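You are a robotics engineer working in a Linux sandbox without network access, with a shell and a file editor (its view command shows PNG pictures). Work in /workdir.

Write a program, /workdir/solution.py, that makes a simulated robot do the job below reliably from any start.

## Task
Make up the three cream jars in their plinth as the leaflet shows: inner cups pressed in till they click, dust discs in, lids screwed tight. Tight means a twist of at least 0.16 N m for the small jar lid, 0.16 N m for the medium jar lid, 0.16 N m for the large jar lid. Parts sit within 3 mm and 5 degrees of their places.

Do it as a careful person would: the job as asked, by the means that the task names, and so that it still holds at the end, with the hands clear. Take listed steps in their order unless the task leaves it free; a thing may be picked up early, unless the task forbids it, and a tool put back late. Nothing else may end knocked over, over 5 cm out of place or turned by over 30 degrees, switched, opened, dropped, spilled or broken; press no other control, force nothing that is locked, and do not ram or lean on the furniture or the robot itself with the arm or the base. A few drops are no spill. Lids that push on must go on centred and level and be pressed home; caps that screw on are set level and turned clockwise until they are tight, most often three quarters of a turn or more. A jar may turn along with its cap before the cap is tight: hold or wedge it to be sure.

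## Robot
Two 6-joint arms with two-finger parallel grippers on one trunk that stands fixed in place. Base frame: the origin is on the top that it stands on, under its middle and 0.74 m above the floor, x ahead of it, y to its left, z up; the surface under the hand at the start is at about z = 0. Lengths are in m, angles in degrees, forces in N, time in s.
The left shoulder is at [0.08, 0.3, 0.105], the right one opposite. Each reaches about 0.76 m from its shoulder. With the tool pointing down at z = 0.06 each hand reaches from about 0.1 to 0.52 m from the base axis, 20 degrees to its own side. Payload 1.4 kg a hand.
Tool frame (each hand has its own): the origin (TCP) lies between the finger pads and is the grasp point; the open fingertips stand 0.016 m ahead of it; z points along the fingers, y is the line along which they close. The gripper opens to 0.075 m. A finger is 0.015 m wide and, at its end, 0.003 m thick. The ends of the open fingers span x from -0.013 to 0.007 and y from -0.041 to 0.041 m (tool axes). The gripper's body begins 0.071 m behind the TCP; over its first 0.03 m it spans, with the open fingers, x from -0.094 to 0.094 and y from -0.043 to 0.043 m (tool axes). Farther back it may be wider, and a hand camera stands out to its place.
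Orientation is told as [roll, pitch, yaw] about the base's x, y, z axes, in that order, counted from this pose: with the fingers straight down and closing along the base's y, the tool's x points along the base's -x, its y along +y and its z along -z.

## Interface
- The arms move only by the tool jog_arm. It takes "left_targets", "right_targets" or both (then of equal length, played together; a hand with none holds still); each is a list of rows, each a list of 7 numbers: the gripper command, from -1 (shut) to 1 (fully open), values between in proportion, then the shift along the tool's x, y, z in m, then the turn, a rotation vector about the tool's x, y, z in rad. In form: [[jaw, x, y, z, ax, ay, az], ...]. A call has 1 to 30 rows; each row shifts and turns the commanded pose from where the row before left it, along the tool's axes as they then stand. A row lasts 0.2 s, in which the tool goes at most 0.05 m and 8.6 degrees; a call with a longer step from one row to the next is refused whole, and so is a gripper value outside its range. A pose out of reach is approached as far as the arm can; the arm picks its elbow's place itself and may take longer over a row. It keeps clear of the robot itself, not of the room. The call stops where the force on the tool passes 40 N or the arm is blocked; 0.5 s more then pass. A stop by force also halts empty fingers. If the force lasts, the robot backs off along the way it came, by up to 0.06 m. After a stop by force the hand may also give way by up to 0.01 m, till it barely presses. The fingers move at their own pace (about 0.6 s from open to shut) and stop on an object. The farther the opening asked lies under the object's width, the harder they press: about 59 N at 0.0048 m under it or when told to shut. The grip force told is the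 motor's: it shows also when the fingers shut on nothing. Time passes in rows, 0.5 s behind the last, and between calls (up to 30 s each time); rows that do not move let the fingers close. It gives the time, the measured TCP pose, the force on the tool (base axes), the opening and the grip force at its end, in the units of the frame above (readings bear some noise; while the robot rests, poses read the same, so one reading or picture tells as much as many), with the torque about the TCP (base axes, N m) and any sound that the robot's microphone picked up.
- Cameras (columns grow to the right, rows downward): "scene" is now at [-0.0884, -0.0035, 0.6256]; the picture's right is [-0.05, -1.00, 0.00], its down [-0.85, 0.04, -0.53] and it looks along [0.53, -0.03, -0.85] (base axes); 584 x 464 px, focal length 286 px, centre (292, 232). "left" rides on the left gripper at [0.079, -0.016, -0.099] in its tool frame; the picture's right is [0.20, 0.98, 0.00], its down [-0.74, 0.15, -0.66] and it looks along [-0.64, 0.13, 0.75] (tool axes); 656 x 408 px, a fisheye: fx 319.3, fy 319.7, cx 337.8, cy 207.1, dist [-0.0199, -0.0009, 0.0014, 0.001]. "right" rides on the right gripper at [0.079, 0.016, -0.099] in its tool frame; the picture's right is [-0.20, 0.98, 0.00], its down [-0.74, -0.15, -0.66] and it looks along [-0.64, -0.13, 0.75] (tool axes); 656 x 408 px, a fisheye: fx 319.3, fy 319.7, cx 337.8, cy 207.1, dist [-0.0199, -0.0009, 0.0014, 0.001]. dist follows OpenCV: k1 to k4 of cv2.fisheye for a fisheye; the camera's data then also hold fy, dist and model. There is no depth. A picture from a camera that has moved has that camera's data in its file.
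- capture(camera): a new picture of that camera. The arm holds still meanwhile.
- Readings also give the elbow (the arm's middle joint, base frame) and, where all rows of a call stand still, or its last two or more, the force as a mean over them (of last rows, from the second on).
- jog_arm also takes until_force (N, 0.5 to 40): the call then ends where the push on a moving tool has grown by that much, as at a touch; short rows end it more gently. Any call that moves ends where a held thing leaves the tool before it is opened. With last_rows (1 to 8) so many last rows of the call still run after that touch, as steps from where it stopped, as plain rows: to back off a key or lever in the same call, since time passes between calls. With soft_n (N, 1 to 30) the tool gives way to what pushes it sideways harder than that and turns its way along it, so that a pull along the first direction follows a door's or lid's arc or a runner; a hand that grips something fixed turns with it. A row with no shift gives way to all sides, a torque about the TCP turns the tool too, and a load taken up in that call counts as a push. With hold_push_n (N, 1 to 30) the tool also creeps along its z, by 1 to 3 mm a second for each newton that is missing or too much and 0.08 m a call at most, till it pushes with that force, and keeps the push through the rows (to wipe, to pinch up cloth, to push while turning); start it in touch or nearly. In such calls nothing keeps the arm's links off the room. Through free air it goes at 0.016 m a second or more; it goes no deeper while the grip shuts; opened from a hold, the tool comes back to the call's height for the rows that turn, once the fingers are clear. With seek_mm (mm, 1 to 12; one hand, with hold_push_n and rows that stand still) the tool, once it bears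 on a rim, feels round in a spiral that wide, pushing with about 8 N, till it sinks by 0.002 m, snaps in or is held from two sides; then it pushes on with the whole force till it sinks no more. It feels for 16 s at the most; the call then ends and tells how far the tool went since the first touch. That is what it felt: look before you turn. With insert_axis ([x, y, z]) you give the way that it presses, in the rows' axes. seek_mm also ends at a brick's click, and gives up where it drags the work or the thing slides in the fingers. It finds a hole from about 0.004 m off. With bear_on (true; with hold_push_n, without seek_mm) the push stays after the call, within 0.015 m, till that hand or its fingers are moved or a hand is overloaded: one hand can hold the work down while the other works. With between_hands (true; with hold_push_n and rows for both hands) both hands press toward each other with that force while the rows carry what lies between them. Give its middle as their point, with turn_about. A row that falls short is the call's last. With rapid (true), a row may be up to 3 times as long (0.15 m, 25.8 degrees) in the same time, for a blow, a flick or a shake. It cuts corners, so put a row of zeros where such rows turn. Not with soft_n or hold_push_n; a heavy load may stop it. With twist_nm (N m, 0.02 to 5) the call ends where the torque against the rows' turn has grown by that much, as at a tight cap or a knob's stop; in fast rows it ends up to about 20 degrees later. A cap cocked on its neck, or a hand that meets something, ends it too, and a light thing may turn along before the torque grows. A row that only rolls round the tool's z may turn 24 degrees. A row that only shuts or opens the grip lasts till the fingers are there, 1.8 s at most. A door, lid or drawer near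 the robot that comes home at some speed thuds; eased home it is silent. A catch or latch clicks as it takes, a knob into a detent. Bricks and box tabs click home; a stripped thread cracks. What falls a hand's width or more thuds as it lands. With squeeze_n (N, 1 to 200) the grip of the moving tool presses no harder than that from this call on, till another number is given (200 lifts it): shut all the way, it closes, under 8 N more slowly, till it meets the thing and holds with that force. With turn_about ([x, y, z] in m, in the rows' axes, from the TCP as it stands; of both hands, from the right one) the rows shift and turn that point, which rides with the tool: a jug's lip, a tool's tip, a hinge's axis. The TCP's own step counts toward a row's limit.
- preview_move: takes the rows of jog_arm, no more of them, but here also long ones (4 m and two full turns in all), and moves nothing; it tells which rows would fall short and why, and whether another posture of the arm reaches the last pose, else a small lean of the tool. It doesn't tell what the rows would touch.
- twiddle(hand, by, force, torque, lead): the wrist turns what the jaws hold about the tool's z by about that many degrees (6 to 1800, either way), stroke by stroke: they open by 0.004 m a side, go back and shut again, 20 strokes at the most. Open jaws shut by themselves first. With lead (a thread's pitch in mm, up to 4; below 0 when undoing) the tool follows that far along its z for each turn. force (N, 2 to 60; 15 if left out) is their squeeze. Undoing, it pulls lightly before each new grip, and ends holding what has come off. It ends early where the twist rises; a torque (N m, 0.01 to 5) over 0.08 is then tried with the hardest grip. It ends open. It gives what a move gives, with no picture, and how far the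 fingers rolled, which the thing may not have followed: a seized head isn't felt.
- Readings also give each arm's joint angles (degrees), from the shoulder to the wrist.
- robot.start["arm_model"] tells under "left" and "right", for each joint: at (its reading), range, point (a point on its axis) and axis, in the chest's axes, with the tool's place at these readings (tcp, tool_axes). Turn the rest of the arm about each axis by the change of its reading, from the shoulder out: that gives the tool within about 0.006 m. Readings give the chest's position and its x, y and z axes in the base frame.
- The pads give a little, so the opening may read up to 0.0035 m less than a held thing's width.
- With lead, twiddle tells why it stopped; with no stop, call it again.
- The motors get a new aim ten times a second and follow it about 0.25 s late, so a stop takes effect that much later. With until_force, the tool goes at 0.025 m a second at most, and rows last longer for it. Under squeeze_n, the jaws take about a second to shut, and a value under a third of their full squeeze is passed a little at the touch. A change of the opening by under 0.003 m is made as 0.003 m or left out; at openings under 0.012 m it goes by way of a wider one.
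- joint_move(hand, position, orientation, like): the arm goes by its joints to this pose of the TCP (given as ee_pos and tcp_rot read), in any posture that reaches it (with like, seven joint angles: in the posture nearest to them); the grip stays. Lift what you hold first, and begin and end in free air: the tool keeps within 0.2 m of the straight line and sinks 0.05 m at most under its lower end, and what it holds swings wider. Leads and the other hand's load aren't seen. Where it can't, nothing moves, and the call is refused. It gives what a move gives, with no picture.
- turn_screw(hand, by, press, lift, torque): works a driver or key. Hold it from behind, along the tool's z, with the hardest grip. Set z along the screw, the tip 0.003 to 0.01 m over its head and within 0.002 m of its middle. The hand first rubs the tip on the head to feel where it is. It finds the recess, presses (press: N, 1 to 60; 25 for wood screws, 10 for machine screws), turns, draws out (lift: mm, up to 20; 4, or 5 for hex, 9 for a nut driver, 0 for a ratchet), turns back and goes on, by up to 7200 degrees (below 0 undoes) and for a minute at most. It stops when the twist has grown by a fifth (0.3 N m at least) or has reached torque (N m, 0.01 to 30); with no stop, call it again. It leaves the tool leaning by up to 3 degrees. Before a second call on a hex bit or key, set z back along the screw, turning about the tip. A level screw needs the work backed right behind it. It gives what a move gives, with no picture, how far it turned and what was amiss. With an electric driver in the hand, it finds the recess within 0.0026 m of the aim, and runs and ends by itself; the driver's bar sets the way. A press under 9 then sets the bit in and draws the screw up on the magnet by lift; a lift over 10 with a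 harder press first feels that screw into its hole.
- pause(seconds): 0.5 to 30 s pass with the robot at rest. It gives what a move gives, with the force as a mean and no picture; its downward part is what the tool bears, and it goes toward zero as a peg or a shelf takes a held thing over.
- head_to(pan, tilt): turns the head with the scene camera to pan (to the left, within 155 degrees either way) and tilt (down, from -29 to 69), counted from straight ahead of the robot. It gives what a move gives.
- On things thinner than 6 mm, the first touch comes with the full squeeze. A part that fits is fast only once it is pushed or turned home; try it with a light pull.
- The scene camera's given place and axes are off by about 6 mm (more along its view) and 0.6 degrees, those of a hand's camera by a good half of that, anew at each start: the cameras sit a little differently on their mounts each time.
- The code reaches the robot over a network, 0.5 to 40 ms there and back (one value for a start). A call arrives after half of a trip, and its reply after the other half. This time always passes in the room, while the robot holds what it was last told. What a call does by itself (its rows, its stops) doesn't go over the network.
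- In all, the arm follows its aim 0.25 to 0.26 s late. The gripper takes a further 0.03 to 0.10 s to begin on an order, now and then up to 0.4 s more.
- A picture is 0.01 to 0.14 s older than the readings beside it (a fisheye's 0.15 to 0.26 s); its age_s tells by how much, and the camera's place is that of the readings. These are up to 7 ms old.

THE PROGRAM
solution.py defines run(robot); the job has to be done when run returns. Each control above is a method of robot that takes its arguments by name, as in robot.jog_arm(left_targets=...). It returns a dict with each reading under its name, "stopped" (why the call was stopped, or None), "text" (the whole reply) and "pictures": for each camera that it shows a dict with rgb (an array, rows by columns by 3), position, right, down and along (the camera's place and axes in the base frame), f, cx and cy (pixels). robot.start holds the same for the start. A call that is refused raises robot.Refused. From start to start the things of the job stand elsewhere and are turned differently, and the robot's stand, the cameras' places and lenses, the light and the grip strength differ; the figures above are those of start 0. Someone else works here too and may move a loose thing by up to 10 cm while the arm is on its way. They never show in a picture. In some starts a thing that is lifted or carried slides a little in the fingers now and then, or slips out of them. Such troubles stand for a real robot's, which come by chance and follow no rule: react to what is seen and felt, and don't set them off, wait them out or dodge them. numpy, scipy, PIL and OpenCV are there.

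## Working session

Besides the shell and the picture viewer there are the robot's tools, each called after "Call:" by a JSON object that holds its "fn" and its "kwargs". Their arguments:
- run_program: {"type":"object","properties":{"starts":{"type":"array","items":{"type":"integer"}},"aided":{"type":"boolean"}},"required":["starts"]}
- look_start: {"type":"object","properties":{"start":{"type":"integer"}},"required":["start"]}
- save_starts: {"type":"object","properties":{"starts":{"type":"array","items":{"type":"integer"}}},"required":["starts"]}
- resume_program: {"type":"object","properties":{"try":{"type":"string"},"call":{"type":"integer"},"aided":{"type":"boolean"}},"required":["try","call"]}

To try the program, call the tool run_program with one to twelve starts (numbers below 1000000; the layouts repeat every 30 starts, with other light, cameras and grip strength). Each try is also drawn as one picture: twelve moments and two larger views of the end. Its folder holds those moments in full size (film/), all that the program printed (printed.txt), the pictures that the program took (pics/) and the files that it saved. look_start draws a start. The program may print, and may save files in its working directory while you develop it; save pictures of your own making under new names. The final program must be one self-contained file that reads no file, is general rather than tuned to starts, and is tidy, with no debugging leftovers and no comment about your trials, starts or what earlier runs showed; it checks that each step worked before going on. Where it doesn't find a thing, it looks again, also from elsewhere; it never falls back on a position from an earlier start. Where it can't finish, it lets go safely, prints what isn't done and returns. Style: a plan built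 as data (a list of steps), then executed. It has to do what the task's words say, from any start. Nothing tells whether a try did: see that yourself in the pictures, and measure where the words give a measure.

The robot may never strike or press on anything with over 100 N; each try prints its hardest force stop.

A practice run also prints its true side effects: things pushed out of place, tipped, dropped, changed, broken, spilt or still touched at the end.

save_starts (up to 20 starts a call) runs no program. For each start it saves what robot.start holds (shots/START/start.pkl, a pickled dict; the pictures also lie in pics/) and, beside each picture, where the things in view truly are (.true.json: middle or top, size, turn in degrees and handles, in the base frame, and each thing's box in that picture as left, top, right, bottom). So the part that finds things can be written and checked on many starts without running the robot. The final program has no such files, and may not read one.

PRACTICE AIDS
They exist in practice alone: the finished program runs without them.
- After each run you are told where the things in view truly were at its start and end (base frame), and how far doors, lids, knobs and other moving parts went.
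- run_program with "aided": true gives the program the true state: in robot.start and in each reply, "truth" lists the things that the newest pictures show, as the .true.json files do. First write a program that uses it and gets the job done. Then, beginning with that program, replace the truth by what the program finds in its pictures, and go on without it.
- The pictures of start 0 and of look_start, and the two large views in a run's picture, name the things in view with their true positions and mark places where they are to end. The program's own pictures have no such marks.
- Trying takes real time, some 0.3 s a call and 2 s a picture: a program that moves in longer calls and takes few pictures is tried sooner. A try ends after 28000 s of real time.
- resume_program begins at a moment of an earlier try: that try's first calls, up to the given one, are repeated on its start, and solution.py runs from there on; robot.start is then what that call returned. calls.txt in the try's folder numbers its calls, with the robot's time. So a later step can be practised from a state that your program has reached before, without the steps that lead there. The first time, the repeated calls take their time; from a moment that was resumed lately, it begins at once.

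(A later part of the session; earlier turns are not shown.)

```bash
cd /workdir && cat src/j_steps.py
```

```text
from i_cell import *
# ---------------------------------------------------------------- the steps

PRESSES = (12, 18, 24, 28, 30, 30, 30, 30, 30)     # N, asked in turn of a press on a cup
# Where a part is aimed, one try after another, from the middle of its seat (m, in the tool's axes).
ASIDES = [offset * heading(turn * DEG) for offset, turns in
          ((0, (0, 0)), (0.0014, (90, 270, 0, 180)), (0.0024, (45, 225, 135, 315))) for turn in turns]
SEATED = {"jar": 0.45, "cup": 0.55, "disc": 0.45, "lid": 0.36}      # the support that bears a seated part out
SCREW_PUSH = 10                                    # N
TWIST = 0.26                                       # N m over the thread's own friction
THREAD_PITCH = 0.003


def find_bench(cell):
    """Finds the plinth, and the parts roughly."""
    bench, data = cell.bench, cell.robot.start["pictures"]["scene"]
    plinth = find_plinth(Picture(data, camera_pose(data)))
    for pan, pitch in ((0, 58), (0, 66), (20, 55), (-20, 55)):
        if plinth is None:
            cell.robot.head_to(pan=pan, tilt=pitch)
            plinth = find_plinth(cell.scene())
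    if plinth is None:
        raise Trouble("the plinth is nowhere to be seen")
    bench.lay_out(plinth)
    find_leaflet(cell.scene(), bench)
    cell.overview()


def calibrate(cell, arm):
    """Learns where an arm's fingers and camera truly are."""
    fingers = arm.chain.finger_views or study_fingers(arm, cell.robot.start["pictures"][arm.side])
    for goal in calibration_poses(arm, cell.bench):
        if arm.leaned(goal) is not None:
            cell.go(arm, arm.leaned(goal))
            if not fingers:
                arm.take(cell.robot.pause(seconds=0.5))
                fingers = study_fingers(arm, cell.robot.capture(camera=arm.side)["pictures"][arm.side])
            snap(arm, cell.bench)
    if not fingers or len(arm.chain.views) < CALIBRATION_VIEWS / 2:
        raise Trouble("the hand camera does not make out the fingers and the plinth")


def sight_jar(picture, bench, jar):
    """Finds where a jar stands in its pocket."""
    prior = near(bench.seat(jar), (0.001, 0.001, 0.0003), (0.3 * DEG, 0.3 * DEG, 2 * DEG))
    fit = picture.find(jar.shape, [bench.seat(jar)], 0.003, lambda _: prior, bench.things([jar]))
    if fit.support > 0.45 and fit.count > 20:
        jar.pose = fit.pose


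def over_seat(cell, arm, yaw, rise, aside=(0, 0, 0)):
    """The tool's pose that holds its part so high over the seat, or None."""
    tool = shifted(tool_at_seat(cell.bench, arm.held, arm.grip, yaw, rise), aside)
    return arm.leaned(tool, carry(tool, arm.grip[:3, 3]))


def line_up(cell, arm, yaw):
    """Brings the held part a little over its entry, by what the hand camera shows of both."""
    bench, part = cell.bench, arm.held
    entry = ENTRY[part.kind](part)
    cell.go(arm, over_seat(cell, arm, yaw, entry + 0.022))
    for attempt in range(4):
        picture, seen = cell.see_hold(arm)
        if part.kind != "jar":
            sight_jar(picture, bench, bench.stack(part)[0])
        goal = over_seat(cell, arm, yaw, entry + 0.008)
        if not seen or goal is None or angle(arm.grip[:3, 2], -UP) > 10 * DEG:
            raise Trouble("it has slid askew in the fingers")
        shift, turn = arm.miss(goal, arm.grip[:3, 3])
        if attempt and np.hypot(*shift[:2]) < 0.0015 and turn < 1.5 * DEG:
            return
        arm.glide(goal, 0.3)
        arm.settle(goal, 0.001, arm.grip[:3, 3], 0.002, tries=5)


def height_over_seat(bench, part, place):
    return place[2, 3] - bench.seat(part)[2, 3]


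def lower(cell, arm, yaw, aside):
    """Lets the held part down in short steps, steering at each, then with a light push; tells whether it went in."""
    part = arm.held
    entry, heights = ENTRY[part.kind](part), [height_over_seat(cell.bench, part, arm.tool @ arm.grip)]
    slack = {"jar": 0.004, "cup": part.height - 0.016, "disc": 0.003, "lid": 0.0065}[part.kind]
    while heights[-1] > entry - 0.0055 and len(heights) < 24:
        stalled = len(heights) > 5 and heights[-6] < min(entry + 0.0045, heights[-1] + 0.001)
        goal = over_seat(cell, arm, yaw, heights[-1] - 0.0015, aside)
        if stalled or goal is None or arm.glide(goal)["stopped"]:
            break
        heights.append(height_over_seat(cell.bench, part, arm.tool @ arm.grip))
    if heights[-1] < entry - 0.002 or part.kind == "cup":
        arm.still(int(max(0, heights[-1]) / 0.002) + 3, hold_push_n=4, insert_axis=list(-arm.grip[:3, 2]))
    arm.check_hold()
    return height_over_seat(cell.bench, part, arm.tool @ arm.grip) < slack


def sight_seated(cell, arm, part):
    """Looks at a part on its seat; gives how high over it and how tilted it is, or None."""
    bench, picture = cell.bench, snap(arm, cell.bench)
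    seat = bench.seat(part)
    spins = [0.0]
    if part.kind == "disc":
        spins = np.arange(0, 180, 15) * DEG if part.pose is None else [bearing(seat[:3, :3].T @ part.pose[:3, 0])]
    guesses = [seat @ pose(rot(UP * spin), UP * rise) for spin in spins for rise in (0, 0.004)]
    fit = picture.find(part.shape, guesses, 0.004, lambda guess: near(guess, (0.002, 0.002, 0.004), 3 * DEG),
                       bench.things([part]))
    if (fit.support < SEATED[part.kind] or np.linalg.norm(fit.pose[:2, 3] - seat[:2, 3]) > 0.005
            or shows_through(picture, bench, part, fit.pose)):
        return None
    part.pose = fit.pose
    return height_over_seat(bench, part, fit.pose), tilt(fit.pose)


def sits_right(cell, arm, part):
    """Looks whether a part is on its seat."""
    seen = sight_seated(cell, arm, part)
    most = {"jar": 0.003, "cup": 0.016, "disc": 0.0035, "lid": 0.008}[part.kind]
    return seen is not None and seen[0] < most and seen[1] < 6 * DEG


def put_in(cell, part):
    """Fetches a part and sets it on its seat, unless it has fallen there."""
    seat = cell.bench.seat(part)[:3, 3]
    arm = part.trace is not None and np.linalg.norm(part.trace[:2] - seat[:2]) < 0.03 and cell.look_over(seat)
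    if not arm or not sits_right(cell, arm, part):
        arm = cell.fetch(part)
        insert(cell, arm)
        if not sits_right(cell, arm, part) and part.kind != "cup":
            raise Trouble("it does not sit right")
    part.home, part.trace = True, None
    if part.kind == "jar":
        part.pose = cell.bench.seat(part)


def insert(cell, arm):
    """Sets the held part on its seat and lets it go. A lid is started on its thread."""
    part, snaps = arm.held, arm.snaps
    for aside in ASIDES:
        option = seating(arm, cell.bench, part, arm.grip)
        if option is None:
            raise Trouble("its place is out of reach")
        line_up(cell, arm, option[1])
        if lower(cell, arm, option[1], arm.tool[:3, :3] @ aside):
            break
        arm.draw(backed(arm.tool, 0.015))
    else:
        raise Trouble("it does not go in")
    if part.kind == "lid":
        stroke(cell, arm, part)
        arm.ease()
    cell.release(arm)
    part.trace, part.clicked = part.middle, arm.snaps > snaps
    arm.spread(OPEN)


def worker_for(cell, part, height):
    """The arm that best works upright over a part's jar, and the yaws at which it can."""
    jar = cell.bench.stack(part)[0]
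    options = [(arm, roll_range(arm, jar.pose[:3, 3], height)) for arm in cell.arms]
    arm, yaws = max(options, key=lambda option: len(option[1]) + 8 * (option[0] is cell.nearest_hand(jar.middle)))
    if len(yaws) < 6:
        raise Trouble("its place is out of reach")
    return arm, yaws


def press_home(cell, cup):
    """Presses on a cup's flange with the fingertips, harder and harder, till it clicks."""
    bench, jar = cell.bench, cell.bench.stack(cup)[0]
    top = bench.seat(cup)[2, 3] + cup.height
    arm, yaws = worker_for(cell, cup, top + TIP + 0.008)
    yaw = min(yaws[2:-2], key=lambda other: abs(wrap(other - yaw_of(arm.tool)))
              + sum(4 * max(0, 70 * DEG - abs(wrap(other - old, np.pi))) for old in cup.presses))
    cup.presses.append(yaw)
    snaps = arm.snaps
    cell.go(arm, arm.leaned(over(jar.pose[:3, 3], yaw, cup.pose[2, 3] + cup.height + TIP + 0.02)))
    sight_jar(snap(arm, bench), bench, jar)
    arm.spread(2 * cup.half - 0.0175)
    goal = over(jar.pose[:3, 3], yaw, cup.pose[2, 3] + cup.height + TIP + 0.004)
    arm.glide(goal, 0.4)
    arm.settle(goal, 0.0007, UP * TIP)
    arm.still(4, hold_push_n=6)
    for push in PRESSES[:2] if cup.clicked else PRESSES:
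        arm.still(3, hold_push_n=push)
        if arm.snaps > snaps:
            break
    arm.ease()
    cup.clicked |= arm.snaps > snaps
    withdraw(arm, 0.012, 0.012)
    arm.spread(OPEN)
    sight_seated(cell, arm, cup)
    if not cup.clicked:
        raise Trouble("it has not clicked home")


def stroke(cell, arm, lid, step=5 * DEG, most=np.inf):
    """Turns the held lid clockwise as far as the wrist goes; gives the turn and whether the twist rose."""
    axis, start = cell.bench.stack(lid)[0].pose[:3, 3], arm.tool
    centred = shifted(start, (axis - carry(start, arm.grip[:3, 3])) * (1, 1, 0))
    reads = []
    for turn in np.arange(step, min(most, 230 * DEG), step):
        joints = arm.joints_for(turned(centred, rot(-UP * turn), axis))
        if arm.chain.room(joints) < JOINT_MARGIN:
            break
        reads.append(arm.chain.read(joints))
    before = arm.joints[5]
    stopped = bool(reads) and arm.follow(reads, hold_push_n=SCREW_PUSH, twist_nm=TWIST)["stopped"]
    return before - arm.joints[5], bool(stopped) and "torque" in stopped


def regrip(cell, arm, lid, yaw):
    """Rolls the open hand to a yaw round the lid and shuts it there."""
    axis, height = cell.bench.stack(lid)[0].pose[:3, 3], lid.pose[2, 3] + lid.tips + TIP
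    here = over(axis, yaw_of(arm.tool), height)
    arm.glide(here, 0.4)
    turn = wrap(yaw - arm.azimuth(axis)) - wrap(yaw_of(here) - arm.azimuth(axis))
    stages = np.linspace(0, turn, 2 + int(abs(turn) / (7.5 * DEG)))[1:]
    marks = [turned(here, rot(UP * stage), axis) for stage in stages]
    arm.follow([arm.chain.read(arm.joints_for(mark)) for mark in marks])
    arm.settle(marks[-1], 0.0008, UP * TIP, tries=6)
    arm.shut(lid.squeeze)
    if abs(arm.opening - lid.width) > 0.005:
        raise Trouble("the fingers did not shut on it")
    arm.grip = inverse(hold_pose(lid, 0.0))


def screw_tight(cell, lid):
    """Turns a lid stroke by stroke, pressing it down, till the twist rises with the lid on its seat."""
    bench, jar = cell.bench, cell.bench.stack(lid)[0]
    arm, yaws = worker_for(cell, lid, lid.pose[2, 3] + lid.tips + TIP + 0.002)
    yaw = min(yaws, key=lambda other: abs(wrap(other - yaw_of(arm.tool))))
    cell.go(arm, arm.leaned(over(jar.pose[:3, 3], yaw, lid.pose[2, 3] + lid.height + TIP + 0.016)))
    sight_jar(snap(arm, bench), bench, jar)
    arm.spread(lid.width + 0.016)
    tight, total = False, 0.0
    try:
        arm.glide(over(jar.pose[:3, 3], yaw, lid.pose[2, 3] + lid.tips + TIP), 0.4)
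        for _ in range(20):
            regrip(cell, arm, lid, yaws[0])
            turn, stopped = stroke(cell, arm, lid)
            for _ in range(6):
                if stopped and not tight:
                    more, stopped = stroke(cell, arm, lid, 2 * DEG)
                    turn, tight = turn + more, stopped and more < 20 * DEG
            arm.ease()
            arm.spread(lid.width + 0.016)
            total += turn
            sunk = min(THREAD_PITCH * turn / (2 * np.pi), height_over_seat(bench, lid, lid.pose))
            lid.pose = shifted(lid.pose, -UP * max(0, sunk))
            if tight or total > 1000 * DEG:
                break
    finally:
        arm.spread(lid.width + 0.016)
        withdraw(arm, lid.height - lid.tips + 0.004)
    arm.spread(OPEN)
    seen = sight_seated(cell, arm, lid)
    if not tight or seen is None or seen[0] > 0.0028 or seen[1] > 5 * DEG:
        raise Trouble("it is not tight on its seat")


def clear_hands(cell):
    for arm in cell.arms:
        park(arm, cell.bench)


# ---------------------------------------------------------------- the plan

ATTEMPTS = 5
# Large parts go in first, so that none can fall into a wider jar; lids go on where fewest stand beside.
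LEAFLET_STEPS = [("jar", (2, 1, 0), [("put in the {}", put_in)]),
                 ("cup", (2, 1, 0), [("put in the {}", put_in), ("press the {} home", press_home)]),
                 ("disc", (2, 1, 0), [("put in the {}", put_in)]),
                 ("lid", (0, 1, 2), [("put on the {}", put_in), ("screw the {} tight", screw_tight)])]


@dataclass
class Step:
    name: str
    action: object
    arguments: tuple = ()
    needs: tuple = ()        # names of the steps that must be done first


def make_plan(cell):
    """The steps in order. Each comes again at the end of its stage and of the job, in case it is still open."""
    plan = [Step("find the plinth", find_bench)]
    plan += [Step(f"calibrate the {arm.side} arm", calibrate, (arm,), (plan[0].name,)) for arm in cell.arms]
    last, stages = dict.fromkeys(range(len(SIZES)), tuple(step.name for step in plan)), []
    for kind, sizes, actions in LEAFLET_STEPS:
        stage = []
        for size, (words, action) in itertools.product(sizes, actions):
            part = cell.bench.parts[kind, size]
            stage.append(Step(words.format(part.name), action, (part,), last[size]))
            last[size] = (stage[-1].name,)
        plan += 2 * stage
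        stages += stage
    return plan + stages + [Step("take the hands clear", clear_hands)]


def carry_out(cell, step):
    """Tries a step until it has worked; tells whether it has."""
    for attempt in range(ATTEMPTS):
        try:
            if attempt > 1 and step.needs:
                cell.check_plinth()
            step.action(cell, *step.arguments)
            return True
        except cell.troubles as trouble:
            print(f"{step.name}: {trouble}")
            cell.let_go()
    return False


def run(robot):
    cell, done = Cell(robot), set()
    plan = make_plan(cell)
    for step in plan:
        if step.name not in done and done.issuperset(step.needs) and carry_out(cell, step):
            done.add(step.name)
    left = dict.fromkeys(step.name for step in plan if step.name not in done)
    print("Not done: " + "; ".join(left) if left else "All three jars are made up.")
```

```bash
cd /workdir && cat dev/lg.sh; for r in 040_start1035 040_start1112 040_start1108; do echo == $r; cat runs/$r/printed.txt | head; ls runs/$r; grep -n -i "trouble\|does not\|not clicked\|askew\|met something" runs/$r/log.txt | head; done
```

```text
#!/bin/bash
# lg.sh run from to [width]: a log between two call numbers, without the plinth lines
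awk -v a=$2 -v b=$3 '$1>=a && $1<=b' /workdir/runs/$1/log.txt | grep -v "   plinth" | cut -c1-${4:-170}
== 040_start1035
put in the large outer jar: it does not come down on the bench
press the large inner cup home: it has not clicked home
All three jars are made up.
calls 1052 time 1318 real 1775
calls.txt
film
film.png
log.txt
pics
printed.txt
solution.py
states.pkl
v0087_grip.jpg
v0559_seated.jpg
v0967_grip.jpg
v0991_grip.jpg
44:81 134   set_down TROUBLE it does not come down on the bench
== 040_start1112
put in the medium inner cup: it has slid askew in the fingers
All three jars are made up.
calls 986 time 1206 real 1618
calls.txt
film
film.png
log.txt
pics
printed.txt
solution.py
states.pkl
v0637_grip.jpg
v0773_seated.jpg
v0929_grip.jpg
159:351 421   line_up TROUBLE it has slid askew in the fingers
== 040_start1108
put on the medium jar lid: the fingers met something on the way down
All three jars are made up.
calls 1117 time 1296 real 1698
calls.txt
film
film.png
log.txt
pics
printed.txt
solution.py
states.pkl
v0903_grip.jpg
v0920_grip.jpg
v0939_grip.jpg
v0955_grip.jpg
v1050_grip.jpg
v1055_grip.jpg
383:863 963   take TROUBLE the fingers met something on the way down
```

```bash
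cd /workdir && cat dev/trace.py
```

```text
# ======== development tracing (not part of the final program)
import time as _time, traceback as _tb, pickle as _pk, os as _os
np.set_printoptions(precision=1, suppress=True, linewidth=250)
_S = np.r_[[1e3] * 3, [1 / DEG] * 3]
_LOG = open('log.txt', 'w', buffering=1)
class _R:
    def __init__(s, robot, most=5000): s._r, s.n, s.most, s.start, s.Refused, s.truth, s.t = robot, 0, most, robot.start, robot.Refused, {}, 0
    def __getattr__(s, k):
        f = getattr(s._r, k)
        def g(*a, **kw):
            s.n += 1
            if s.n > s.most or _time.time() - _T0 > 3600: raise SystemExit('too many calls')
            r = f(*a, **kw); s.t = r.get('time', s.t); s.last = r['text']
            s.truth.update({t['name']: t for t in r.get('truth') or []}); s.shown = [t['name'] for t in r.get('truth') or []]
            ex = [l[:5] + l[-85:] if 'reach' in l else l for l in r['text'].split('\n') if l.startswith('heard') or 'out of reach' in l]
            if r.get('stopped') or ex: _L('   !', k, (r.get('stopped') or '')[:75], ex, {a: b for a, b in kw.items() if 'targets' not in a})
            return r
        return g
def _L(*a): print(_rb.n, '%.0f' % _rb.t, *a, file=_LOG)
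def _wrap(name, after, owner=None):
    old = getattr(owner, name) if owner else globals()[name]
    def new(*a, **k):
        try: r = old(*a, **k)
        except Trouble as e: _L(' ', name, 'TROUBLE', e); raise
        after(r, *a, **k); return r
    setattr(owner, name, new) if owner else globals().__setitem__(name, new)
_take = Arm.take
def _tk(a, r): a.reply = r; return _take(a, r)
Arm.take = _tk
def _st(arm):
    r, s = arm.reply, arm.side
    return f"{s[0]} p{arm.tool[:3, 3] * 1e3} ff{r[s + '_finger_force']} q6 {arm.joints[5] / DEG:.0f} room {arm.chain.room(arm.joints) / DEG:.0f} F{r.get(s + '_mean force') or r[s + '_ft_force']} M{r[s + '_moment'][2]} w{arm.opening * 1e3:.1f}"
def _pp(p): return p.name + (' None' if p.pose is None else f' {p.middle * 1e3} t{tilt(p.pose) / DEG:.0f}')
def _tt(p):
    t = _rb.truth.get(p.name)
    return '' if not t else f" TRUE {np.array(t['centre']) * 1e3} t{t['tilt']} y{t['yaw']} {t['foot_top_z']}"
_last = {}
_find = Picture.find
def _f(s, shape, *a, **k):
    r = _find(s, shape, *a, **k); _last[id(PLINTH if isinstance(shape, Group) else shape)] = r; _last['pic'] = s; return r
Picture.find = _f
def _sup(shape): r = _last.get(id(shape)); return '' if r is None else f's{r.support:.2f}/{r.count}'
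def _show(shape, name):
    pic, fit = _last['pic'], _last[id(shape)]
    im = cv2.resize(np.uint8(pic.rgb), None, fx=2, fy=2, interpolation=cv2.INTER_CUBIC)
    pic.blockers = pic.blockers[:1]
    for p in pic.edges(shape, fit.pose)[1]: cv2.circle(im, tuple(np.int32(((p + .5) * 2 - .5) * 8)), 6, (0, 255, 255), -1, cv2.LINE_AA, 3)
    cv2.imwrite(f'v{_rb.n:04d}_{name}.jpg', im[..., ::-1])
_wrap('survey', lambda r, pic, b, loose, *a: _L('  survey', [p.name[0] + p.kind for p in r], 'none', [p.name[0] + p.kind for p in loose if p.pose is None]))
_wrap('overview', lambda r, c: _L(' overview', '; '.join(_pp(p) for p in c.bench.loose() if not p.sure)), Cell)
_wrap('choose', lambda r, c, p, s, *x: _L('  choose', _pp(p), [a.side for a in s], r and (r.arm.side, 'pitch %.0f' % (angle(r.hold[:3, 2], -UP) / DEG), r.opening)), Cell)
_wrap('poise', lambda r, c, p, g: _L('  poise', r, _pp(p), _sup(p.shape), _tt(p)), Cell)
_wrap('allows', lambda r, a, g: r or _L('  DISALLOWED', a.side, g[-1][:3, 3] * 1e3, _rb.last[:200]), Arm)
_wrap('take_posture', lambda r, a, j: _L('  POSTURE', _st(a), (a.joints - j) / DEG), Arm)
_wrap('travel', lambda r, *a: None)
_wrap('make_room', lambda r, c, p: _L('  MADE ROOM'), Cell)
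_wrap('shut', lambda r, a, s: _L('  shut', _st(a)), Arm)
_wrap('settle', lambda r, a, g, w, pt=(0, 0, 0), *x, **k: r or _L('  unsettled', a.miss(g, pt)[0] * 1e3, '%.1f' % (a.miss(g)[1] / DEG)), Arm)
_wrap('study_grip', lambda r, a, pic: (_L('  grip', r, _sup(a.held.shape), a.grip[:3, 3] * 1e3, a.grip[:2, 2] / DEG, 'w%.1f' % (a.opening * 1e3)), _last[id(a.held.shape)].support < .55 and _show(a.held.shape, 'grip')))
_wrap('sight_jar', lambda r, pic, b, j: _L('  jar', _sup(j.shape), pose_step(inverse(b.seat(j)) @ j.pose) * _S))
_wrap('anchor', lambda r, a, b, *x: _L('   plinth', _sup(PLINTH), 'views', len(a.chain.views), pose_step(inverse(b.plinth) @ a.trim @ b.plinth) * _S))
_wrap('move_plinth', lambda r, b, p: _L('  PLINTH MOVED', p[:3, 3] * 1e3, bearing(p[:3, 0]) / DEG), Bench)
_wrap('line_up', lambda r, c, a, y: _L('  lined', (a.tool @ a.grip)[:3, 3] * 1e3 - c.bench.seat(a.held)[:3, 3] * 1e3, 'tilt %.1f' % (tilt(a.tool @ a.grip) / DEG), _st(a)))
_wrap('lower', lambda r, c, a, y, k: _L('  lower', r, a.held.kind, k * 1e3, (a.tool @ a.grip)[:3, 3] * 1e3 - c.bench.seat(a.held)[:3, 3] * 1e3, _st(a)))
_wrap('sight_seated', lambda r, c, a, p: (_L('  seated', p.kind, (p.pose[:2, 3] - c.bench.seat(p)[:2, 3]) * 1e3 if r else None, r and 'h%.1f t%.1f' % (r[0] * 1e3, r[1] / DEG), _sup(p.shape), _tt(p)), _last[id(p.shape)].support < .55 and _show(p.shape, 'seated')))
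_wrap('stroke', lambda r, c, a, l, *x, **k: _L('  stroke %.0f' % (r[0] / DEG), r[1], _st(a), 'off', (a.tool[:2, 3] - c.bench.stack(l)[0].pose[:2, 3]) * 1e3))
_wrap('set_down', lambda r, c, a, t: _L('  set down', _st(a)), Cell)
_wrap('calibrate', lambda r, c, a: _L(' errors', a.chain.errors[:6] * _S, a.chain.errors[6:12] / DEG, a.chain.errors[12:] * _S))
_wrap('study_fingers', lambda r, a, d: _L(' fingers', r, _sup(hand_shape(round(a.opening, 4)))))
_still = Arm.still
def _s(a, n, **k):
    r = _still(a, n, **k)
    if k.get('hold_push_n', 0) > 6: _L('  push', k['hold_push_n'], _st(a))
    return r
Arm.still = _s
_wrap('ease', lambda r, a: _L('  eased', _st(a)), Arm)
_wrap('release', lambda r, c, a, *x: _L('  released', _st(a)), Cell)
_wrap('lose', lambda r, a: None, Arm)
_wrap('take', lambda r, c, p, g: None, Cell)
_carry = carry_out
def carry_out(cell, step):
    _L('STEP', step.name); r = _carry(cell, step); _L('DONE' if r else 'FAILED', step.name, 'real %.0f' % (_time.time() - _T0)); return r
_run = run
def run(robot):
    global _rb, _T0
    _T0 = _time.time(); _rb = _R(robot)
    try: _run(_rb)
    except BaseException: _tb.print_exc(file=_LOG); print(_tb.format_exc()[-600:])
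    print('calls', _rb.n, 'time %.0f' % _rb.t, 'real %.0f' % (_time.time() - _T0))
_STATES = open('states.pkl', 'wb')
_tag = ['']
def _dump(pic, b, arm):
    if b.plinth is None: return
    _pk.dump(dict(n=_rb.n, tag=_tag[0], side=arm.side if arm else 'scene', camera=pic.camera, tool=arm and arm.tool, opening=arm and arm.opening,
                  held=arm and arm.held and ((arm.held.kind, arm.held.size), arm.grip), plinth=b.plinth, board=b.board, leaflet=(b.leaflet[0].solids[0].vertices, b.leaflet[1]),
                  parts={k: (p.pose, p.sure, p.home, p.trace) for k, p in b.parts.items()}, truth=dict(_rb.truth), shown=list(_rb.shown)), _STATES); _STATES.flush()
_wrap('snap', lambda r, a, b: _dump(r, b, a))
_wrap('scene', lambda r, c: _dump(r, c.bench, None), Cell)
```

```bash
cd /workdir && bash dev/lg.sh 040_start1035 40 200 230; echo; bash dev/lg.sh 040_start1112 310 420 230
```

```text
54 86  errors [ 2.5 -3.8 -0.7 -0.3 -0.6  0.1] [ 0.1  0.4 -0.3 -0.   0.6  0.4] [-0.   1.5 -0.9 -0.2  0.1 -0.2]
54 86 DONE calibrate the right arm real 93
54 86 STEP put in the large outer jar
54 86   choose large outer jar [214.  209.8  29. ] t3 ['right'] ('left', 'pitch 0', 0.075)
59 99   survey ['sjar', 'ljar'] none []
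59 99   choose large outer jar [210.  211.6  31. ] t2 ['right'] ('left', 'pitch 0', 0.075)
63 104   poise True large outer jar [208.7 211.   32.3] t0 s0.74/99 
66 110   shut l p[208.7 210.8  45.8] ff21.1 q6 68 room 20 F[0.88, 0.13, 0.95] M0.0 w57.7
70 113   grip True s0.70/93 [-0.8 -0.5 37.1] [0.8 1. ] w57.7
75 120   grip True s0.82/100 [-0.8 -0.1 37.1] [0.7 0.5] w57.7
75 120   survey [] none ['lcup']
79 132    ! jog_arm stopped in row 3 (left hand): the force on the tool changed by as much as w [] {'until_force': 8}
80 133    ! jog_arm stopped in row 2 (left hand): the force on the tool changed by as much as w [] {'until_force': 8}
81 134    ! jog_arm stopped in row 2 (left hand): the force on the tool changed by as much as w [] {'until_force': 8}
81 134   set_down TROUBLE it does not come down on the bench
87 140   grip False s0.20/30 [-0.8 -0.1 37.1] [0.7 0.5] w57.7
87 140   survey ['scup'] none []
95 151   released l p[112.   73.4  84.8] ff0.2 q6 -3 room 19 F[0.4, -1.8, -1.8] M-0.02 w73.7
95 151   set down l p[112.   73.4  84.8] ff0.2 q6 -3 room 19 F[0.4, -1.8, -1.8] M-0.02 w73.7
97 152   choose large outer jar [112.2  74.7  22.6] t0 ['right'] ('right', 'pitch 0', 0.075)
102 166   survey ['scup', 'mcup', 'ljar'] none ['lcup']
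102 166   choose large outer jar [105.6  79.4  22.8] t0 ['right'] ('right', 'pitch 0', 0.075)
106 172   poise True large outer jar [105.3  78.8  23.2] t0 s0.62/83 
113 181   shut r p[104.7  78.1  35.9] ff23.3 q6 19 room 12 F[-0.3, -0.78, 1.0] M0.02 w57.7
118 185   grip True s0.70/77 [-0.2  0.1 35.8] [ 0.1 -0.1] w57.7
123 192   grip True s0.71/94 [-1.2 -0.2 40.3] [2.8 0.2] w57.7
131 198   grip True s0.79/95 [-0.9  0.  40. ] [2.7 0.1] w57.7
131 198   lined [ 0.4  0.3 15.8] tilt 0.2 r p[352.5 -34.   78.6] ff23.0 q6 -38 room 8 F[2.65, 1.67, -0.83] M-0.01 w57.7
142 207   lower True jar [0. 0. 0.] [ 0.4 -0.1 -1.7] r p[352.3 -34.3  61.1] ff22.8 q6 -38 room 13 F[4.16, 3.59, 2.89] M0.02 w57.7
146 211   released r p[352.1 -35.2 110.6] ff0.1 q6 -38 room 2 F[-6.2, -4.0, -1.6] M-0.03 w69.8
149 214   seated jar [-0.9 -0.2] h-0.1 t0.1 s0.75/87 
149 214 DONE put in the large outer jar real 268
149 214 STEP put in the medium outer jar
149 214   choose medium outer jar [461.4 167.8  29.6] t5 ['left'] ('left', 'pitch 0', 0.068)
154 228   survey ['ldisc', 'mjar'] none ['lcup']
154 228   choose medium outer jar [462.7 168.8  29. ] t0 ['left'] ('left', 'pitch 0', 0.068)
159 235   poise True medium outer jar [463.  168.9  30. ] t0 s0.77/99 
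166 244   shut l p[463.2 169.7  41.7] ff21.3 q6 -79 room 17 F[-0.79, 0.49, 0.21] M0.03 w49.9
171 247   grip True s0.78/90 [-2.   0.3 34.1] [-0.  -0.3] w49.9
176 254   grip True s0.73/94 [-2.4  0.4 34.2] [ 0.2 -0.2] w49.9
181 258   grip True s0.78/97 [-2.1  0.3 34. ] [ 0.1 -0.1] w49.9
187 262   grip True s0.79/96 [-2.1  0.4 34. ] [ 0.1 -0.1] w49.9
187 262   lined [-0.3 -0.5 17.3] tilt 0.1 l p[349.   49.1  74.1] ff21.2 q6 37 room 12 F[-0.22, 0.25, -0.32] M0.0 w49.9
195 269   lower True jar [0. 0. 0.] [ 0.6  0.5 -1.3] l p[349.8  50.3  55.5] ff21.5 q6 37 room 16 F[1.78, -1.49, 2.59] M0.0 w49.9
200 273   released l p[348.3  51.6  98.2] ff0.1 q6 37 room 6 F[0.0, 0.2, -1.2] M-0.03 w61.6

315 381   shut l p[263.9 -67.8  57.3] ff11.5 q6 1 room 15 F[0.79, -1.48, 0.09] M0.02 w37.8
318 383   grip True s0.74/93 [ 0.2  0.4 51.1] [-1.  0.] w37.8
322 392   grip True s0.79/101 [ 0.1  0.3 51.3] [-1.   0.3] w37.8
322 392   jar s0.78/39 [-0.1  0.1 -0.   0.1  0.1 -0.5]
327 395   grip True s0.80/102 [ 0.2  0.3 51.3] [-1.1  0.4] w37.8
327 395   jar s0.74/34 [-0.1  0.2 -0.1  0.1  0.1 -0.8]
331 398   grip True s0.79/101 [ 0.3  0.3 51.1] [-1.1  0.4] w37.8
331 398   jar s0.76/31 [-0.   0.1 -0.1  0.1  0.1 -0.6]
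331 398   lined [ 0.8 -0.3 44.9] tilt 0.2 l p[360.1   3.2 123.7] ff11.6 q6 98 room 5 F[0.67, -0.49, 0.34] M-0.01 w37.8
345 411   lower False cup [0. 0. 0.] [ 2.4  3.1 29.3] l p[361.6   6.5 108.1] ff13.6 q6 98 room 9 F[2.35, -0.63, 5.53] M-0.05 w38.8
351 421   grip True s0.62/79 [ 7.4  1.4 48. ] [-10.5  -1.1] w38.8
351 421   jar s0.83/36 [-0.2 -0.1 -0.  -0.1 -0.   0.5]
351 421   line_up TROUBLE it has slid askew in the fingers
355 425   grip True s0.63/81 [ 7.   1.4 49.1] [-10.7  -1.2] w38.8
355 425   survey [] none []
365 435   released l p[269.9 217.4  91.1] ff0.3 q6 -96 room 18 F[-1.7, 0.2, -2.5] M0.03 w55.9
365 435   set down l p[269.9 217.4  91.1] ff0.3 q6 -96 room 18 F[-1.7, 0.2, -2.5] M0.03 w55.9
367 436   choose medium inner cup [265.2 209.9  27.8] t0 ['left', 'right'] ('left', 'pitch 0', 0.057999999999999996)
371 442   survey ['mcup'] none []
371 442   choose medium inner cup [266.9 210.5  28.2] t0 ['left', 'right'] ('left', 'pitch 0', 0.057999999999999996)
376 448   poise True medium inner cup [267.  210.2  27.3] t1 s0.88/124 
383 457   shut l p[266.  210.5  54.2] ff9.1 q6 -6 room 15 F[0.63, -0.29, 0.88] M0.0 w38.2
387 460   grip True s0.67/84 [-1.6  0.2 47.8] [-0.1  0.4] w38.2
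392 468   grip True s0.63/80 [-1.5  0.1 47.7] [-0.   0.5] w38.2
392 468   jar s0.78/42 [-0.2 -0.1 -0.1 -0.1  0.1  0.2]
398 473   unsettled [ 1.5 -0.7 -0.4] 0.2
400 474   grip True s0.63/80 [-1.5  0.2 47.6] [0.  0.4] w38.2
400 474   jar s0.71/35 [-0.1 -0.1 -0.  -0.   0.1  0.3]
406 478   unsettled [-1.   0.6  0.5] 0.2
408 480   grip True s0.63/79 [-1.5  0.2 47.6] [0.  0.4] w38.2
408 480   jar s0.80/39 [-0.2 -0.1 -0.1 -0.   0.1  0.3]
408 480   lined [ 1.2 -0.8 46. ] tilt 0.3 l p[361.3   5.  121.4] ff8.7 q6 -90 room 6 F[-1.18, 1.06, -0.7] M0.02 w38.2
418 490   lower True cup [0. 0. 0.] [ 0.8 -0.1  6.8] l p[360.3   5.7  82.2] ff13.3 q6 -90 room 16 F[1.14, -1.43, 3.3] M0.03 w39.0
```

```bash
cd /workdir && grep -n "STEP\|DONE\|FAILED" runs/040_start1035/log.txt | grep -i "cup"; bash dev/lg.sh 040_start1108 840 900 230
```

```text
110:258 327 STEP put in the large inner cup
133:315 403 DONE put in the large inner cup real 498
134:315 403 STEP press the large inner cup home
159:370 460 DONE press the large inner cup home real 580
160:370 460 STEP put in the medium inner cup
182:422 516 DONE put in the medium inner cup real 641
183:422 516 STEP press the medium inner cup home
194:442 538 DONE press the medium inner cup home real 668
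195:442 538 STEP put in the small inner cup
217:493 586 DONE put in the small inner cup real 721
218:493 586 STEP press the small inner cup home
228:511 606 DONE press the small inner cup home real 743
843 938   seated lid [-0.4 -0.1] h-0.4 t0.4 s0.90/65 
843 938 DONE screw the small jar lid tight real 1145
843 938 STEP put on the medium jar lid
843 938   choose medium jar lid [ 516.9 -240.9   10.8] t0 ['left', 'right'] ('right', 'pitch 0', 0.068)
848 950   survey ['mlid'] none []
848 950   choose medium jar lid [ 518.5 -237.7   13.4] t1 ['left', 'right'] ('right', 'pitch 0', 0.068)
853 954   poise True medium jar lid [ 519.2 -237.8   15.1] t0 s0.82/73 
856 957    ! jog_arm  ['right (row 1: joint 4 at its end (1 is at the shoulder); short by 0.011 m and 2.0 degrees)'] {}
857 957    ! jog_arm  ['right (row 1: joint 4 at its end (1 is at the shoulder); short by 0.006 m and 1.0 degrees)'] {}
858 958   unsettled [2.6 0.8 4.5] 0.5
859 960    ! jog_arm stopped in row 5 (right hand): the force on the tool changed by as much as  [] {'until_force': 10}
860 961    ! jog_arm stopped in row 3 (right hand): the force on the tool changed by as much as  [] {'until_force': 10}
863 963   take TROUBLE the fingers met something on the way down
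865 965   choose medium jar lid [ 519.2 -237.8   15.1] t0 ['left', 'right'] ('right', 'pitch 0', 0.068)
869 971   survey ['mlid'] none []
869 971   choose medium jar lid [ 519.3 -237.5   14.3] t1 ['left', 'right'] ('right', 'pitch 0', 0.068)
874 975   poise True medium jar lid [ 516.7 -238.1   14.9] t0 s0.85/77 
878 978    ! jog_arm  ['right (row 1: joint 4 at its end (1 is at the shoulder); short by 0.012 m and 1.0 degrees)'] {}
879 979   unsettled [2.4 0.5 2.3] 0.1
887 989   shut r p[ 517.1 -237.9   25.2] ff30.5 q6 34 room 10 F[0.31, 0.17, 0.36] M-0.03 w49.1
890 991   grip True s0.70/51 [-0.7 -0.2 20.7] [-2.   0.1] w49.1
896 1000   grip True s0.58/43 [-1.1 -0.3 21.1] [-0.2 -0.3] w49.1
896 1000   jar s0.94/15 [-0.   0.  -0.   0.   0.   0.1]
```

```bash
cd /workdir && bash dev/lg.sh 040_start1035 0 54 400 | grep -i overview; bash dev/lg.sh 040_start1035 258 370 200; cat dev/pic.py; ls runs/040_start1035/pics | head -40
```

```text
4 8  overview small outer jar [300.5 319.4  27. ] t3; medium outer jar [461.4 167.8  29.6] t5; large outer jar [214.  209.8  29. ] t3; small inner cup [219.9 119.1  25. ] t2; medium inner cup [193.6  22.7  23. ] t21; large inner cup [109.6 -34.1  22.9] t13; small dust disc [ 215.9 -169.7   16.9] t5; medium dust disc [ 354.2 -160.7   17. ] t4; large dust disc [445.6  49.7  17.1] t3; small jar lid [
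258 327   seated jar [-0.  -0.4] h-0.4 t0.6 s0.76/91 
258 327 DONE put in the small outer jar real 413
258 327 STEP put in the large inner cup
261 332  overview large inner cup [108.9 -33.1  23. ] t13; small dust disc [ 215.9 -169.7   16.9] t5; medium dust disc [ 354.2 -160.5   17.1] t4; small jar lid [ 202.2 -288.4   17. ] t12; medium jar l
261 332   choose large inner cup [108.9 -33.1  23. ] t13 ['right'] ('left', 'pitch 32', 0.066)
264 342   survey ['lcup'] none []
264 342   choose large inner cup [101.4 -33.6  21.6] t0 ['right'] ('right', 'pitch 0', 0.066)
264 342   choose large inner cup [101.4 -33.6  21.6] t0 ['right'] ('right', 'pitch 0', 0.066)
268 356   survey ['mcup', 'lcup', 'sdisc'] none []
268 356   choose large inner cup [100.8 -34.8  21.7] t0 ['right'] ('right', 'pitch 0', 0.066)
273 361   poise True large inner cup [100.6 -34.3  21.4] t0 s0.79/112 
277 367   shut r p[100.1 -34.8  50.4] ff7.9 q6 -32 room 9 F[-0.51, -0.56, 1.15] M-0.07 w46.4
281 370   grip True s0.64/81 [-1.4 -0.2 50.8] [ 0.  -0.3] w46.4
286 377   grip True s0.68/88 [-1.2 -0.2 50.8] [-0.2 -0.3] w46.4
286 377   jar s0.73/37 [ 0.  -0.2  0.1 -0.1  0.2  0.4]
294 383   grip True s0.68/86 [-1.2 -0.2 50.9] [-0.2 -0.3] w46.4
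294 383   jar s0.58/27 [ 0.1 -0.3  0.1 -0.1 -0.   0. ]
294 383   lined [ 0.9  0.2 49.7] tilt 0.1 r p[352.8 -35.4 128.5] ff7.8 q6 86 room 6 F[-0.39, -0.77, -1.66] M0.04 w46.4
307 396   lower True cup [0. 0. 0.] [1.4 0.2 7.5] r p[352.9 -35.9  86.3] ff11.9 q6 85 room 16 F[1.58, 1.94, 3.12] M0.03 w47.2
312 401   released r p[352.8 -35.4 115.5] ff0.1 q6 86 room 10 F[-2.0, -2.6, -0.7] M0.01 w60.1
315 403   seated cup [-0.6 -0.2] h1.3 t0.7 s0.86/95 
315 403 DONE put in the large inner cup real 498
315 403 STEP press the large inner cup home
318 405   jar s0.88/17 [ 0.1 -0.3  0.1 -0.1 -0.   0. ]
327 415   push 12 r p[353.  -34.1  87.8] ff0.1 q6 83 room 15 F[1.53, 2.97, 8.85] M0.02 w42.1
328 416   push 18 r p[352.8 -34.1  87.4] ff0.4 q6 83 room 17 F[0.99, 2.85, 12.15] M0.02 w42.1
329 417   push 24 r p[352.4 -33.9  86.7] ff0.5 q6 82 room 18 F[-0.62, 2.08, 17.4] M0.01 w42.1
330 418   push 28 r p[352.4 -33.9  86.5] ff0.5 q6 82 room 19 F[-2.14, 1.5, 21.49] M-0.03 w42.1
331 419   push 30 r p[352.2 -34.   86.1] ff0.9 q6 82 room 20 F[-3.05, 0.89, 24.4] M-0.03 w42.1
332 420   push 30 r p[351.7 -34.5  84.9] ff1.1 q6 82 room 21 F[-4.13, 0.17, 26.28] M0.0 w42.1
333 422   push 30 r p[351.2 -34.9  83.7] ff0.3 q6 82 room 21 F[-4.51, 0.41, 28.27] M0.01 w42.1
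334 423   push 30 r p[351.2 -34.8  81.4] ff0.7 q6 82 room 22 F[-4.76, 0.08, 28.76] M-0.04 w42.1
335 424   push 30 r p[351.1 -35.   80.7] ff1.1 q6 82 room 22 F[-4.72, 0.51, 29.58] M-0.03 w42.1
336 427   eased r p[352.  -32.6  88.1] ff0.2 q6 82 room 18 F[-4.7, -2.01, 11.73] M-0.01 w42.1
344 432   seated cup [0.2 0.2] h0.5 t0.6 s0.85/94 
348 438   jar s0.82/20 [ 0.1 -0.3  0.1 -0.1 -0.   0. ]
358 448   push 12 r p[351.3 -34.4  87.9] ff0.3 q6 17 room 10 F[3.03, 3.5, 9.39] M-0.02 w42.1
359 449   push 18 r p[351.  -34.6  87. ] ff0.7 q6 17 room 12 F[2.84, 3.08, 12.24] M0.0 w42.1
360 451   push 24 r p[350.9 -34.8  86.2] ff0.7 q6 17 room 13 F[1.78, 2.62, 16.54] M-0.04 w42.1
361 452    ! jog_arm  ['heard: snap'] {'hold_push_n': 28}
361 452   push 28 r p[351.  -34.3  85.7] ff0.1 q6 17 room 15 F[1.23, 1.68, 21.05] M0.0 w41.7
362 455   eased r p[351.3 -34.   86.8] ff0.1 q6 17 room 12 F[-2.75, -2.36, 8.13] M-0.02 w42.1
370 460   seated cup [-0.9 -0.8] h1.1 t0.6 s0.87/96 
370 460 DONE press the large inner cup home real 580
370 460 STEP put in the medium inner cup
370 460   choose medium inner cup [188.9  22.4  22.5] t11 ['left'] ('left', 'pitch 0', 0.057999999999999996)
"pic.py run call...: the picture files of these capture calls"
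import sys,glob,os
d='/workdir/runs/'+sys.argv[1]
caps=[int(l.split()[0]) for l in open(d+'/calls.txt') if 'capture' in l]
files=sorted((f for f in glob.glob(d+'/pics/*.png') if not os.path.basename(f).startswith('000')),key=lambda f:int(os.path.basename(f).split('_')[0]))
if len(files)!=len(caps): print('count differs',len(files),len(caps),file=sys.stderr)
print(*[files[max(i for i,c in enumerate(caps) if c<=int(a))] for a in sys.argv[2:]])
000_left.json
000_left.png
000_right.json
000_right.png
000_scene.json
000_scene.png
004_scene.json
004_scene.png
005_scene.json
005_scene.png
009_left.json
009_left.png
013_left.json
013_left.png
017_left.json
017_left.png
021_left.json
021_left.png
024_left.json
024_left.png
028_left.json
028_left.png
031_left.json
031_left.png
035_left.json
035_left.png
040_right.json
040_right.png
043_right.json
043_right.png
047_right.json
047_right.png
052_right.json
052_right.png
055_right.json
055_right.png
059_right.json
059_right.png
062_right.json
062_right.png
```

```bash
cd /workdir && cat dev/mont.py; python3 dev/pic.py 040_start1035 4 75 87; python3 - <<'E'
import cv2,subprocess,numpy as np
f=subprocess.check_output('python3 dev/pic.py 040_start1035 4 75 87 102',shell=True).decode().split()
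ims=[cv2.resize(cv2.imread(x),(656,440)) for x in f]
cv2.imwrite('/tmp/m.png',np.vstack([np.hstack(ims[:2]),np.hstack(ims[2:])]))
E
```

```text
import sys,cv2,numpy as np
cols=int(sys.argv[1]);x0,y0,x1,y1=map(int,sys.argv[2].split(','));k=float(sys.argv[3])
T=[]
for f in sys.argv[4:]:
    im=cv2.imread(f);s=im.shape[1]//656 or 1
    t=cv2.resize(im[y0*s:y1*s,x0*s:x1*s],None,fx=k/s,fy=k/s,interpolation=cv2.INTER_AREA if k<s else cv2.INTER_CUBIC)
    cv2.putText(t,f.split('/')[-1][:-4],(3,14),0,.5,(255,255,255),1);T.append(t)
while len(T)%cols:T.append(T[0]*0)
cv2.imwrite('/tmp/m.png',np.vstack([np.hstack(T[i:i+cols]) for i in range(0,len(T),cols)]))
/workdir/runs/040_start1035/pics/005_scene.png /workdir/runs/040_start1035/pics/092_left.png /workdir/runs/040_start1035/pics/106_left.png
```

View /tmp/m.png

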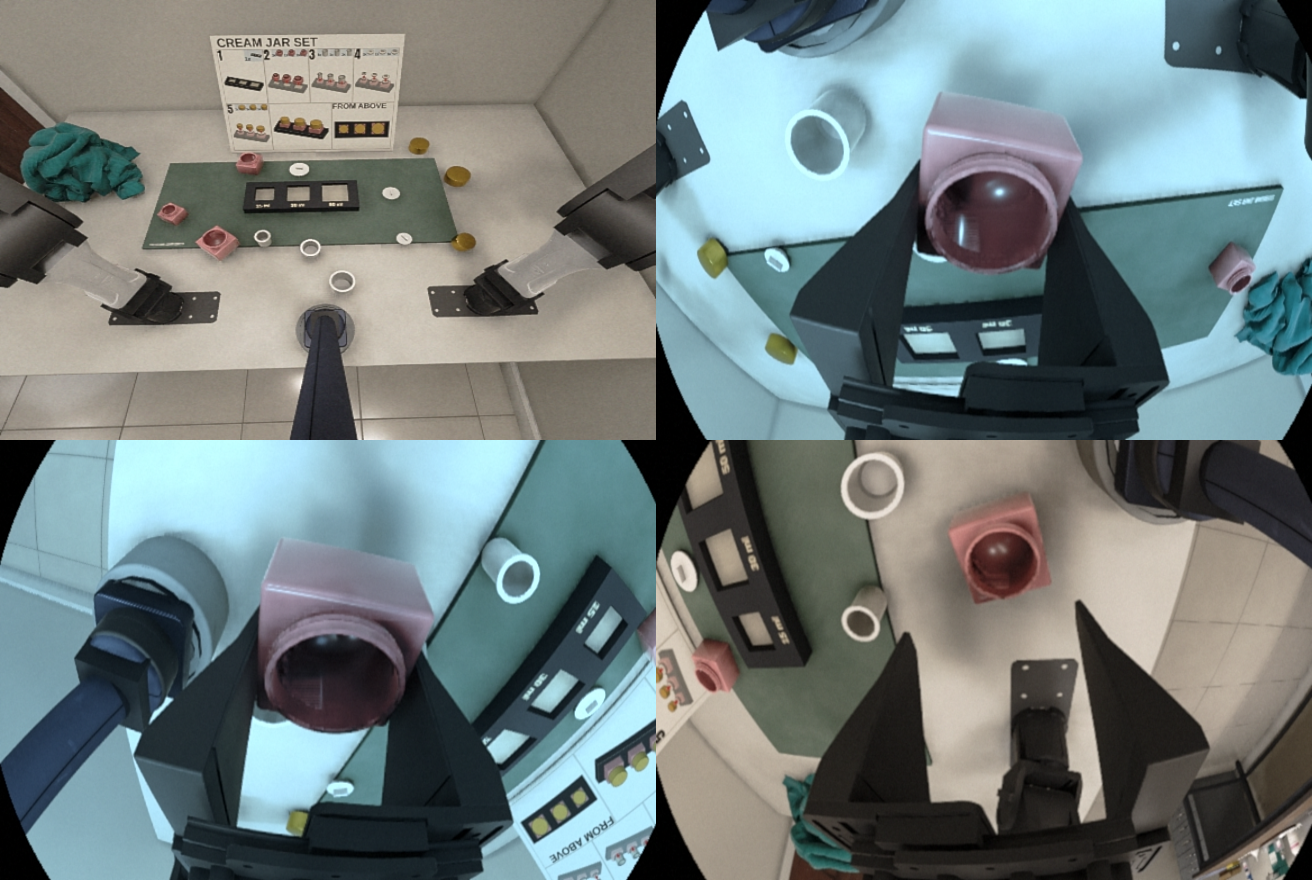

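```bash
cd /workdir && cat dev/states.py; sed -n 1,60p dev/v1.py
```

```text
"loads the states that the dev build saved: states(run) -> list; scene_of(state) -> bench, picture"
import os; os.environ['OMP_NUM_THREADS']='1'; os.environ['OPENBLAS_NUM_THREADS']='1'
import sys,glob,json,pickle,time
sys.path.insert(0,'/workdir/src')
from j_steps import *
import j_steps
from PIL import Image
cv2.setNumThreads(1)
np.set_printoptions(precision=1,suppress=True,linewidth=200)
KEY={p.name:k for k,p in Bench().parts.items()}
def states(run):
    d='/workdir/runs/'+run; out=[]
    caps=[int(l.split()[0]) for l in open(d+'/calls.txt') if 'capture' in l]
    files=sorted((f for f in glob.glob(d+'/pics/*.png') if not os.path.basename(f).startswith('000')),key=lambda f:int(os.path.basename(f).split('_')[0]))
    with open(d+'/states.pkl','rb') as f:
        while True:
            try: s=pickle.load(f)
            except Exception: break
            s['run']=run; s['file']=files[max(i for i,c in enumerate(caps) if c<=s['n'])]; out.append(s)
    return out
def load(f):
    d=json.load(open(f[:-4]+'.json')); d['rgb']=np.array(Image.open(f).convert('RGB')); return d
_B=Bench()
def scene_of(s):
    b=_B; b.plinth,b.board=s['plinth'],s['board']
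    b.leaflet=(obstacle(Hull(s['leaflet'][0])),s['leaflet'][1])
    for k,(pose_,sure,home,trace) in s['parts'].items():
        p=b.parts[k]; p.pose,p.sure,p.home,p.trace=pose_,sure,home,trace
    pic=Picture(load(s['file']),s['camera'])
    if s['side']!='scene':
        pic.blockers=[(hand_shape(round(s['opening'],3)),s['tool'])]
        if s['held']: pic.blockers.append((b.parts[s['held'][0]].shape,s['tool']@s['held'][1]))
    return b,pic
def true_at(s,name):
    "true centre in the room's frame"
    t=s['truth']['jar plinth']; P=pose(rot(UP*(t['yaw']+90)*DEG),(*t['centre'][:2],PLINTH_TOP))
    return carry(s['plinth']@inverse(P),np.array(s['truth'][name]['centre']))
def crop(pic,at,fits=(),half=50,k=3,text='',bench=None,part=None):
    c=np.int32(pic.pixels(at)); big=np.pad(np.uint8(pic.rgb),((200,200),(200,200),(0,0)))
    c=c.clip(-100,pic.size+100)
    im=cv2.resize(big[c[1]+200-half:c[1]+200+half,c[0]+200-half:c[0]+200+half],None,fx=k,fy=k,interpolation=cv2.INTER_CUBIC)
    for shape,place in fits:
        _,pix,nrm,keys,_=pic.edges(shape,place,bench.things([part]) if bench else ())
        if len(pix)==0: continue
        off,clear=pic.measure(pix,nrm,keys,1.5)
        for p,o,cl in zip(pix,off,clear):
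            v=float(cl*np.exp(-.5*(o/.7)**2)); cv2.circle(im,tuple(np.int32((p+.5-c+half)*k*8)),10,(255*(1-v),255*v,0),-1,cv2.LINE_AA,3)
    for i,l in enumerate(text.split('\n')): cv2.putText(im,l,(2,11+12*i),0,.4,(0,0,0),3); cv2.putText(im,l,(2,11+12*i),0,.4,(0,255,255),1)
    return im
def sheet(tiles,cols,path='/tmp/m.png'):
    tiles=list(tiles); tiles+= [tiles[0]*0]*(-len(tiles)%cols)
    cv2.imwrite(path,np.vstack([np.hstack(tiles[i:i+cols]) for i in range(0,len(tiles),cols)])[...,::-1])
"v1.py [kind]: the hand camera's survey on the dropped parts of batch 029"
exec(open('/workdir/dev/states.py').read())
from multiprocessing import Pool
import collections
def one(s):
    name=s['tag'][5:]; b,pic=scene_of(s); part=b.parts[KEY[name]]
    if name not in s['shown']: return None
    at=true_at(s,name); tt=s['truth'][name]['tilt']
    if not pic.covers(pic.pixels(at),25) or pic.hidden(at[None],(),0.008)[0] or np.linalg.norm(at-pic.camera[:3,3])>SIGHT-0.02: return None
    t0=time.time(); part.pose,part.sure=None,False
    survey(pic,b,[part],part); dt=time.time()-t0
    if part.pose is None: return s['run'],s['n'],name,tt,'miss',None,None,dt,None
    err=np.linalg.norm(part.middle-at); tl=tilt(part.pose)/DEG
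    return s['run'],s['n'],name,tt,'ok' if err<0.005 and abs(tl-tt)<12 else 'false' if err>0.025 else 'pose',err*1e3,tl,dt,part.pose
S=[s for r in sorted(glob.glob('/workdir/runs/029_*')) for s in states(os.path.basename(r)) if s['tag'].startswith('drop') and (len(sys.argv)<2 or sys.argv[1] in s['tag'].split()[-1])]
if __name__=='__main__':
    with Pool(2) as P: R=[r for r in P.map(one,S,4) if r]
    pickle.dump(R,open('/tmp/v1.pkl','wb'))
    C=collections.defaultdict(collections.Counter); G=collections.defaultdict(list)
    for r in R:
        cls='up' if r[3]<20 else 'lean' if r[3]<75 else 'side' if r[3]<110 else 'down'
        C[r[2].split()[-1],cls][r[4]]+=1; G[r[0][9:],r[2].split()[0][0]+r[2].split()[-1],round(r[3])].append(r[4][0]+('%.0f'%r[6] if r[4]=='pose' else ''))
    for k in sorted(C): print(k,dict(C[k]))
    print('; '.join('%s %s t%d %s'%(*k,','.join(v)) for k,v in G.items() if set(v)!={'o'}))
    print('total',collections.Counter(r[4] for r in R),'time %.2f'%np.mean([r[7] for r in R]))
```

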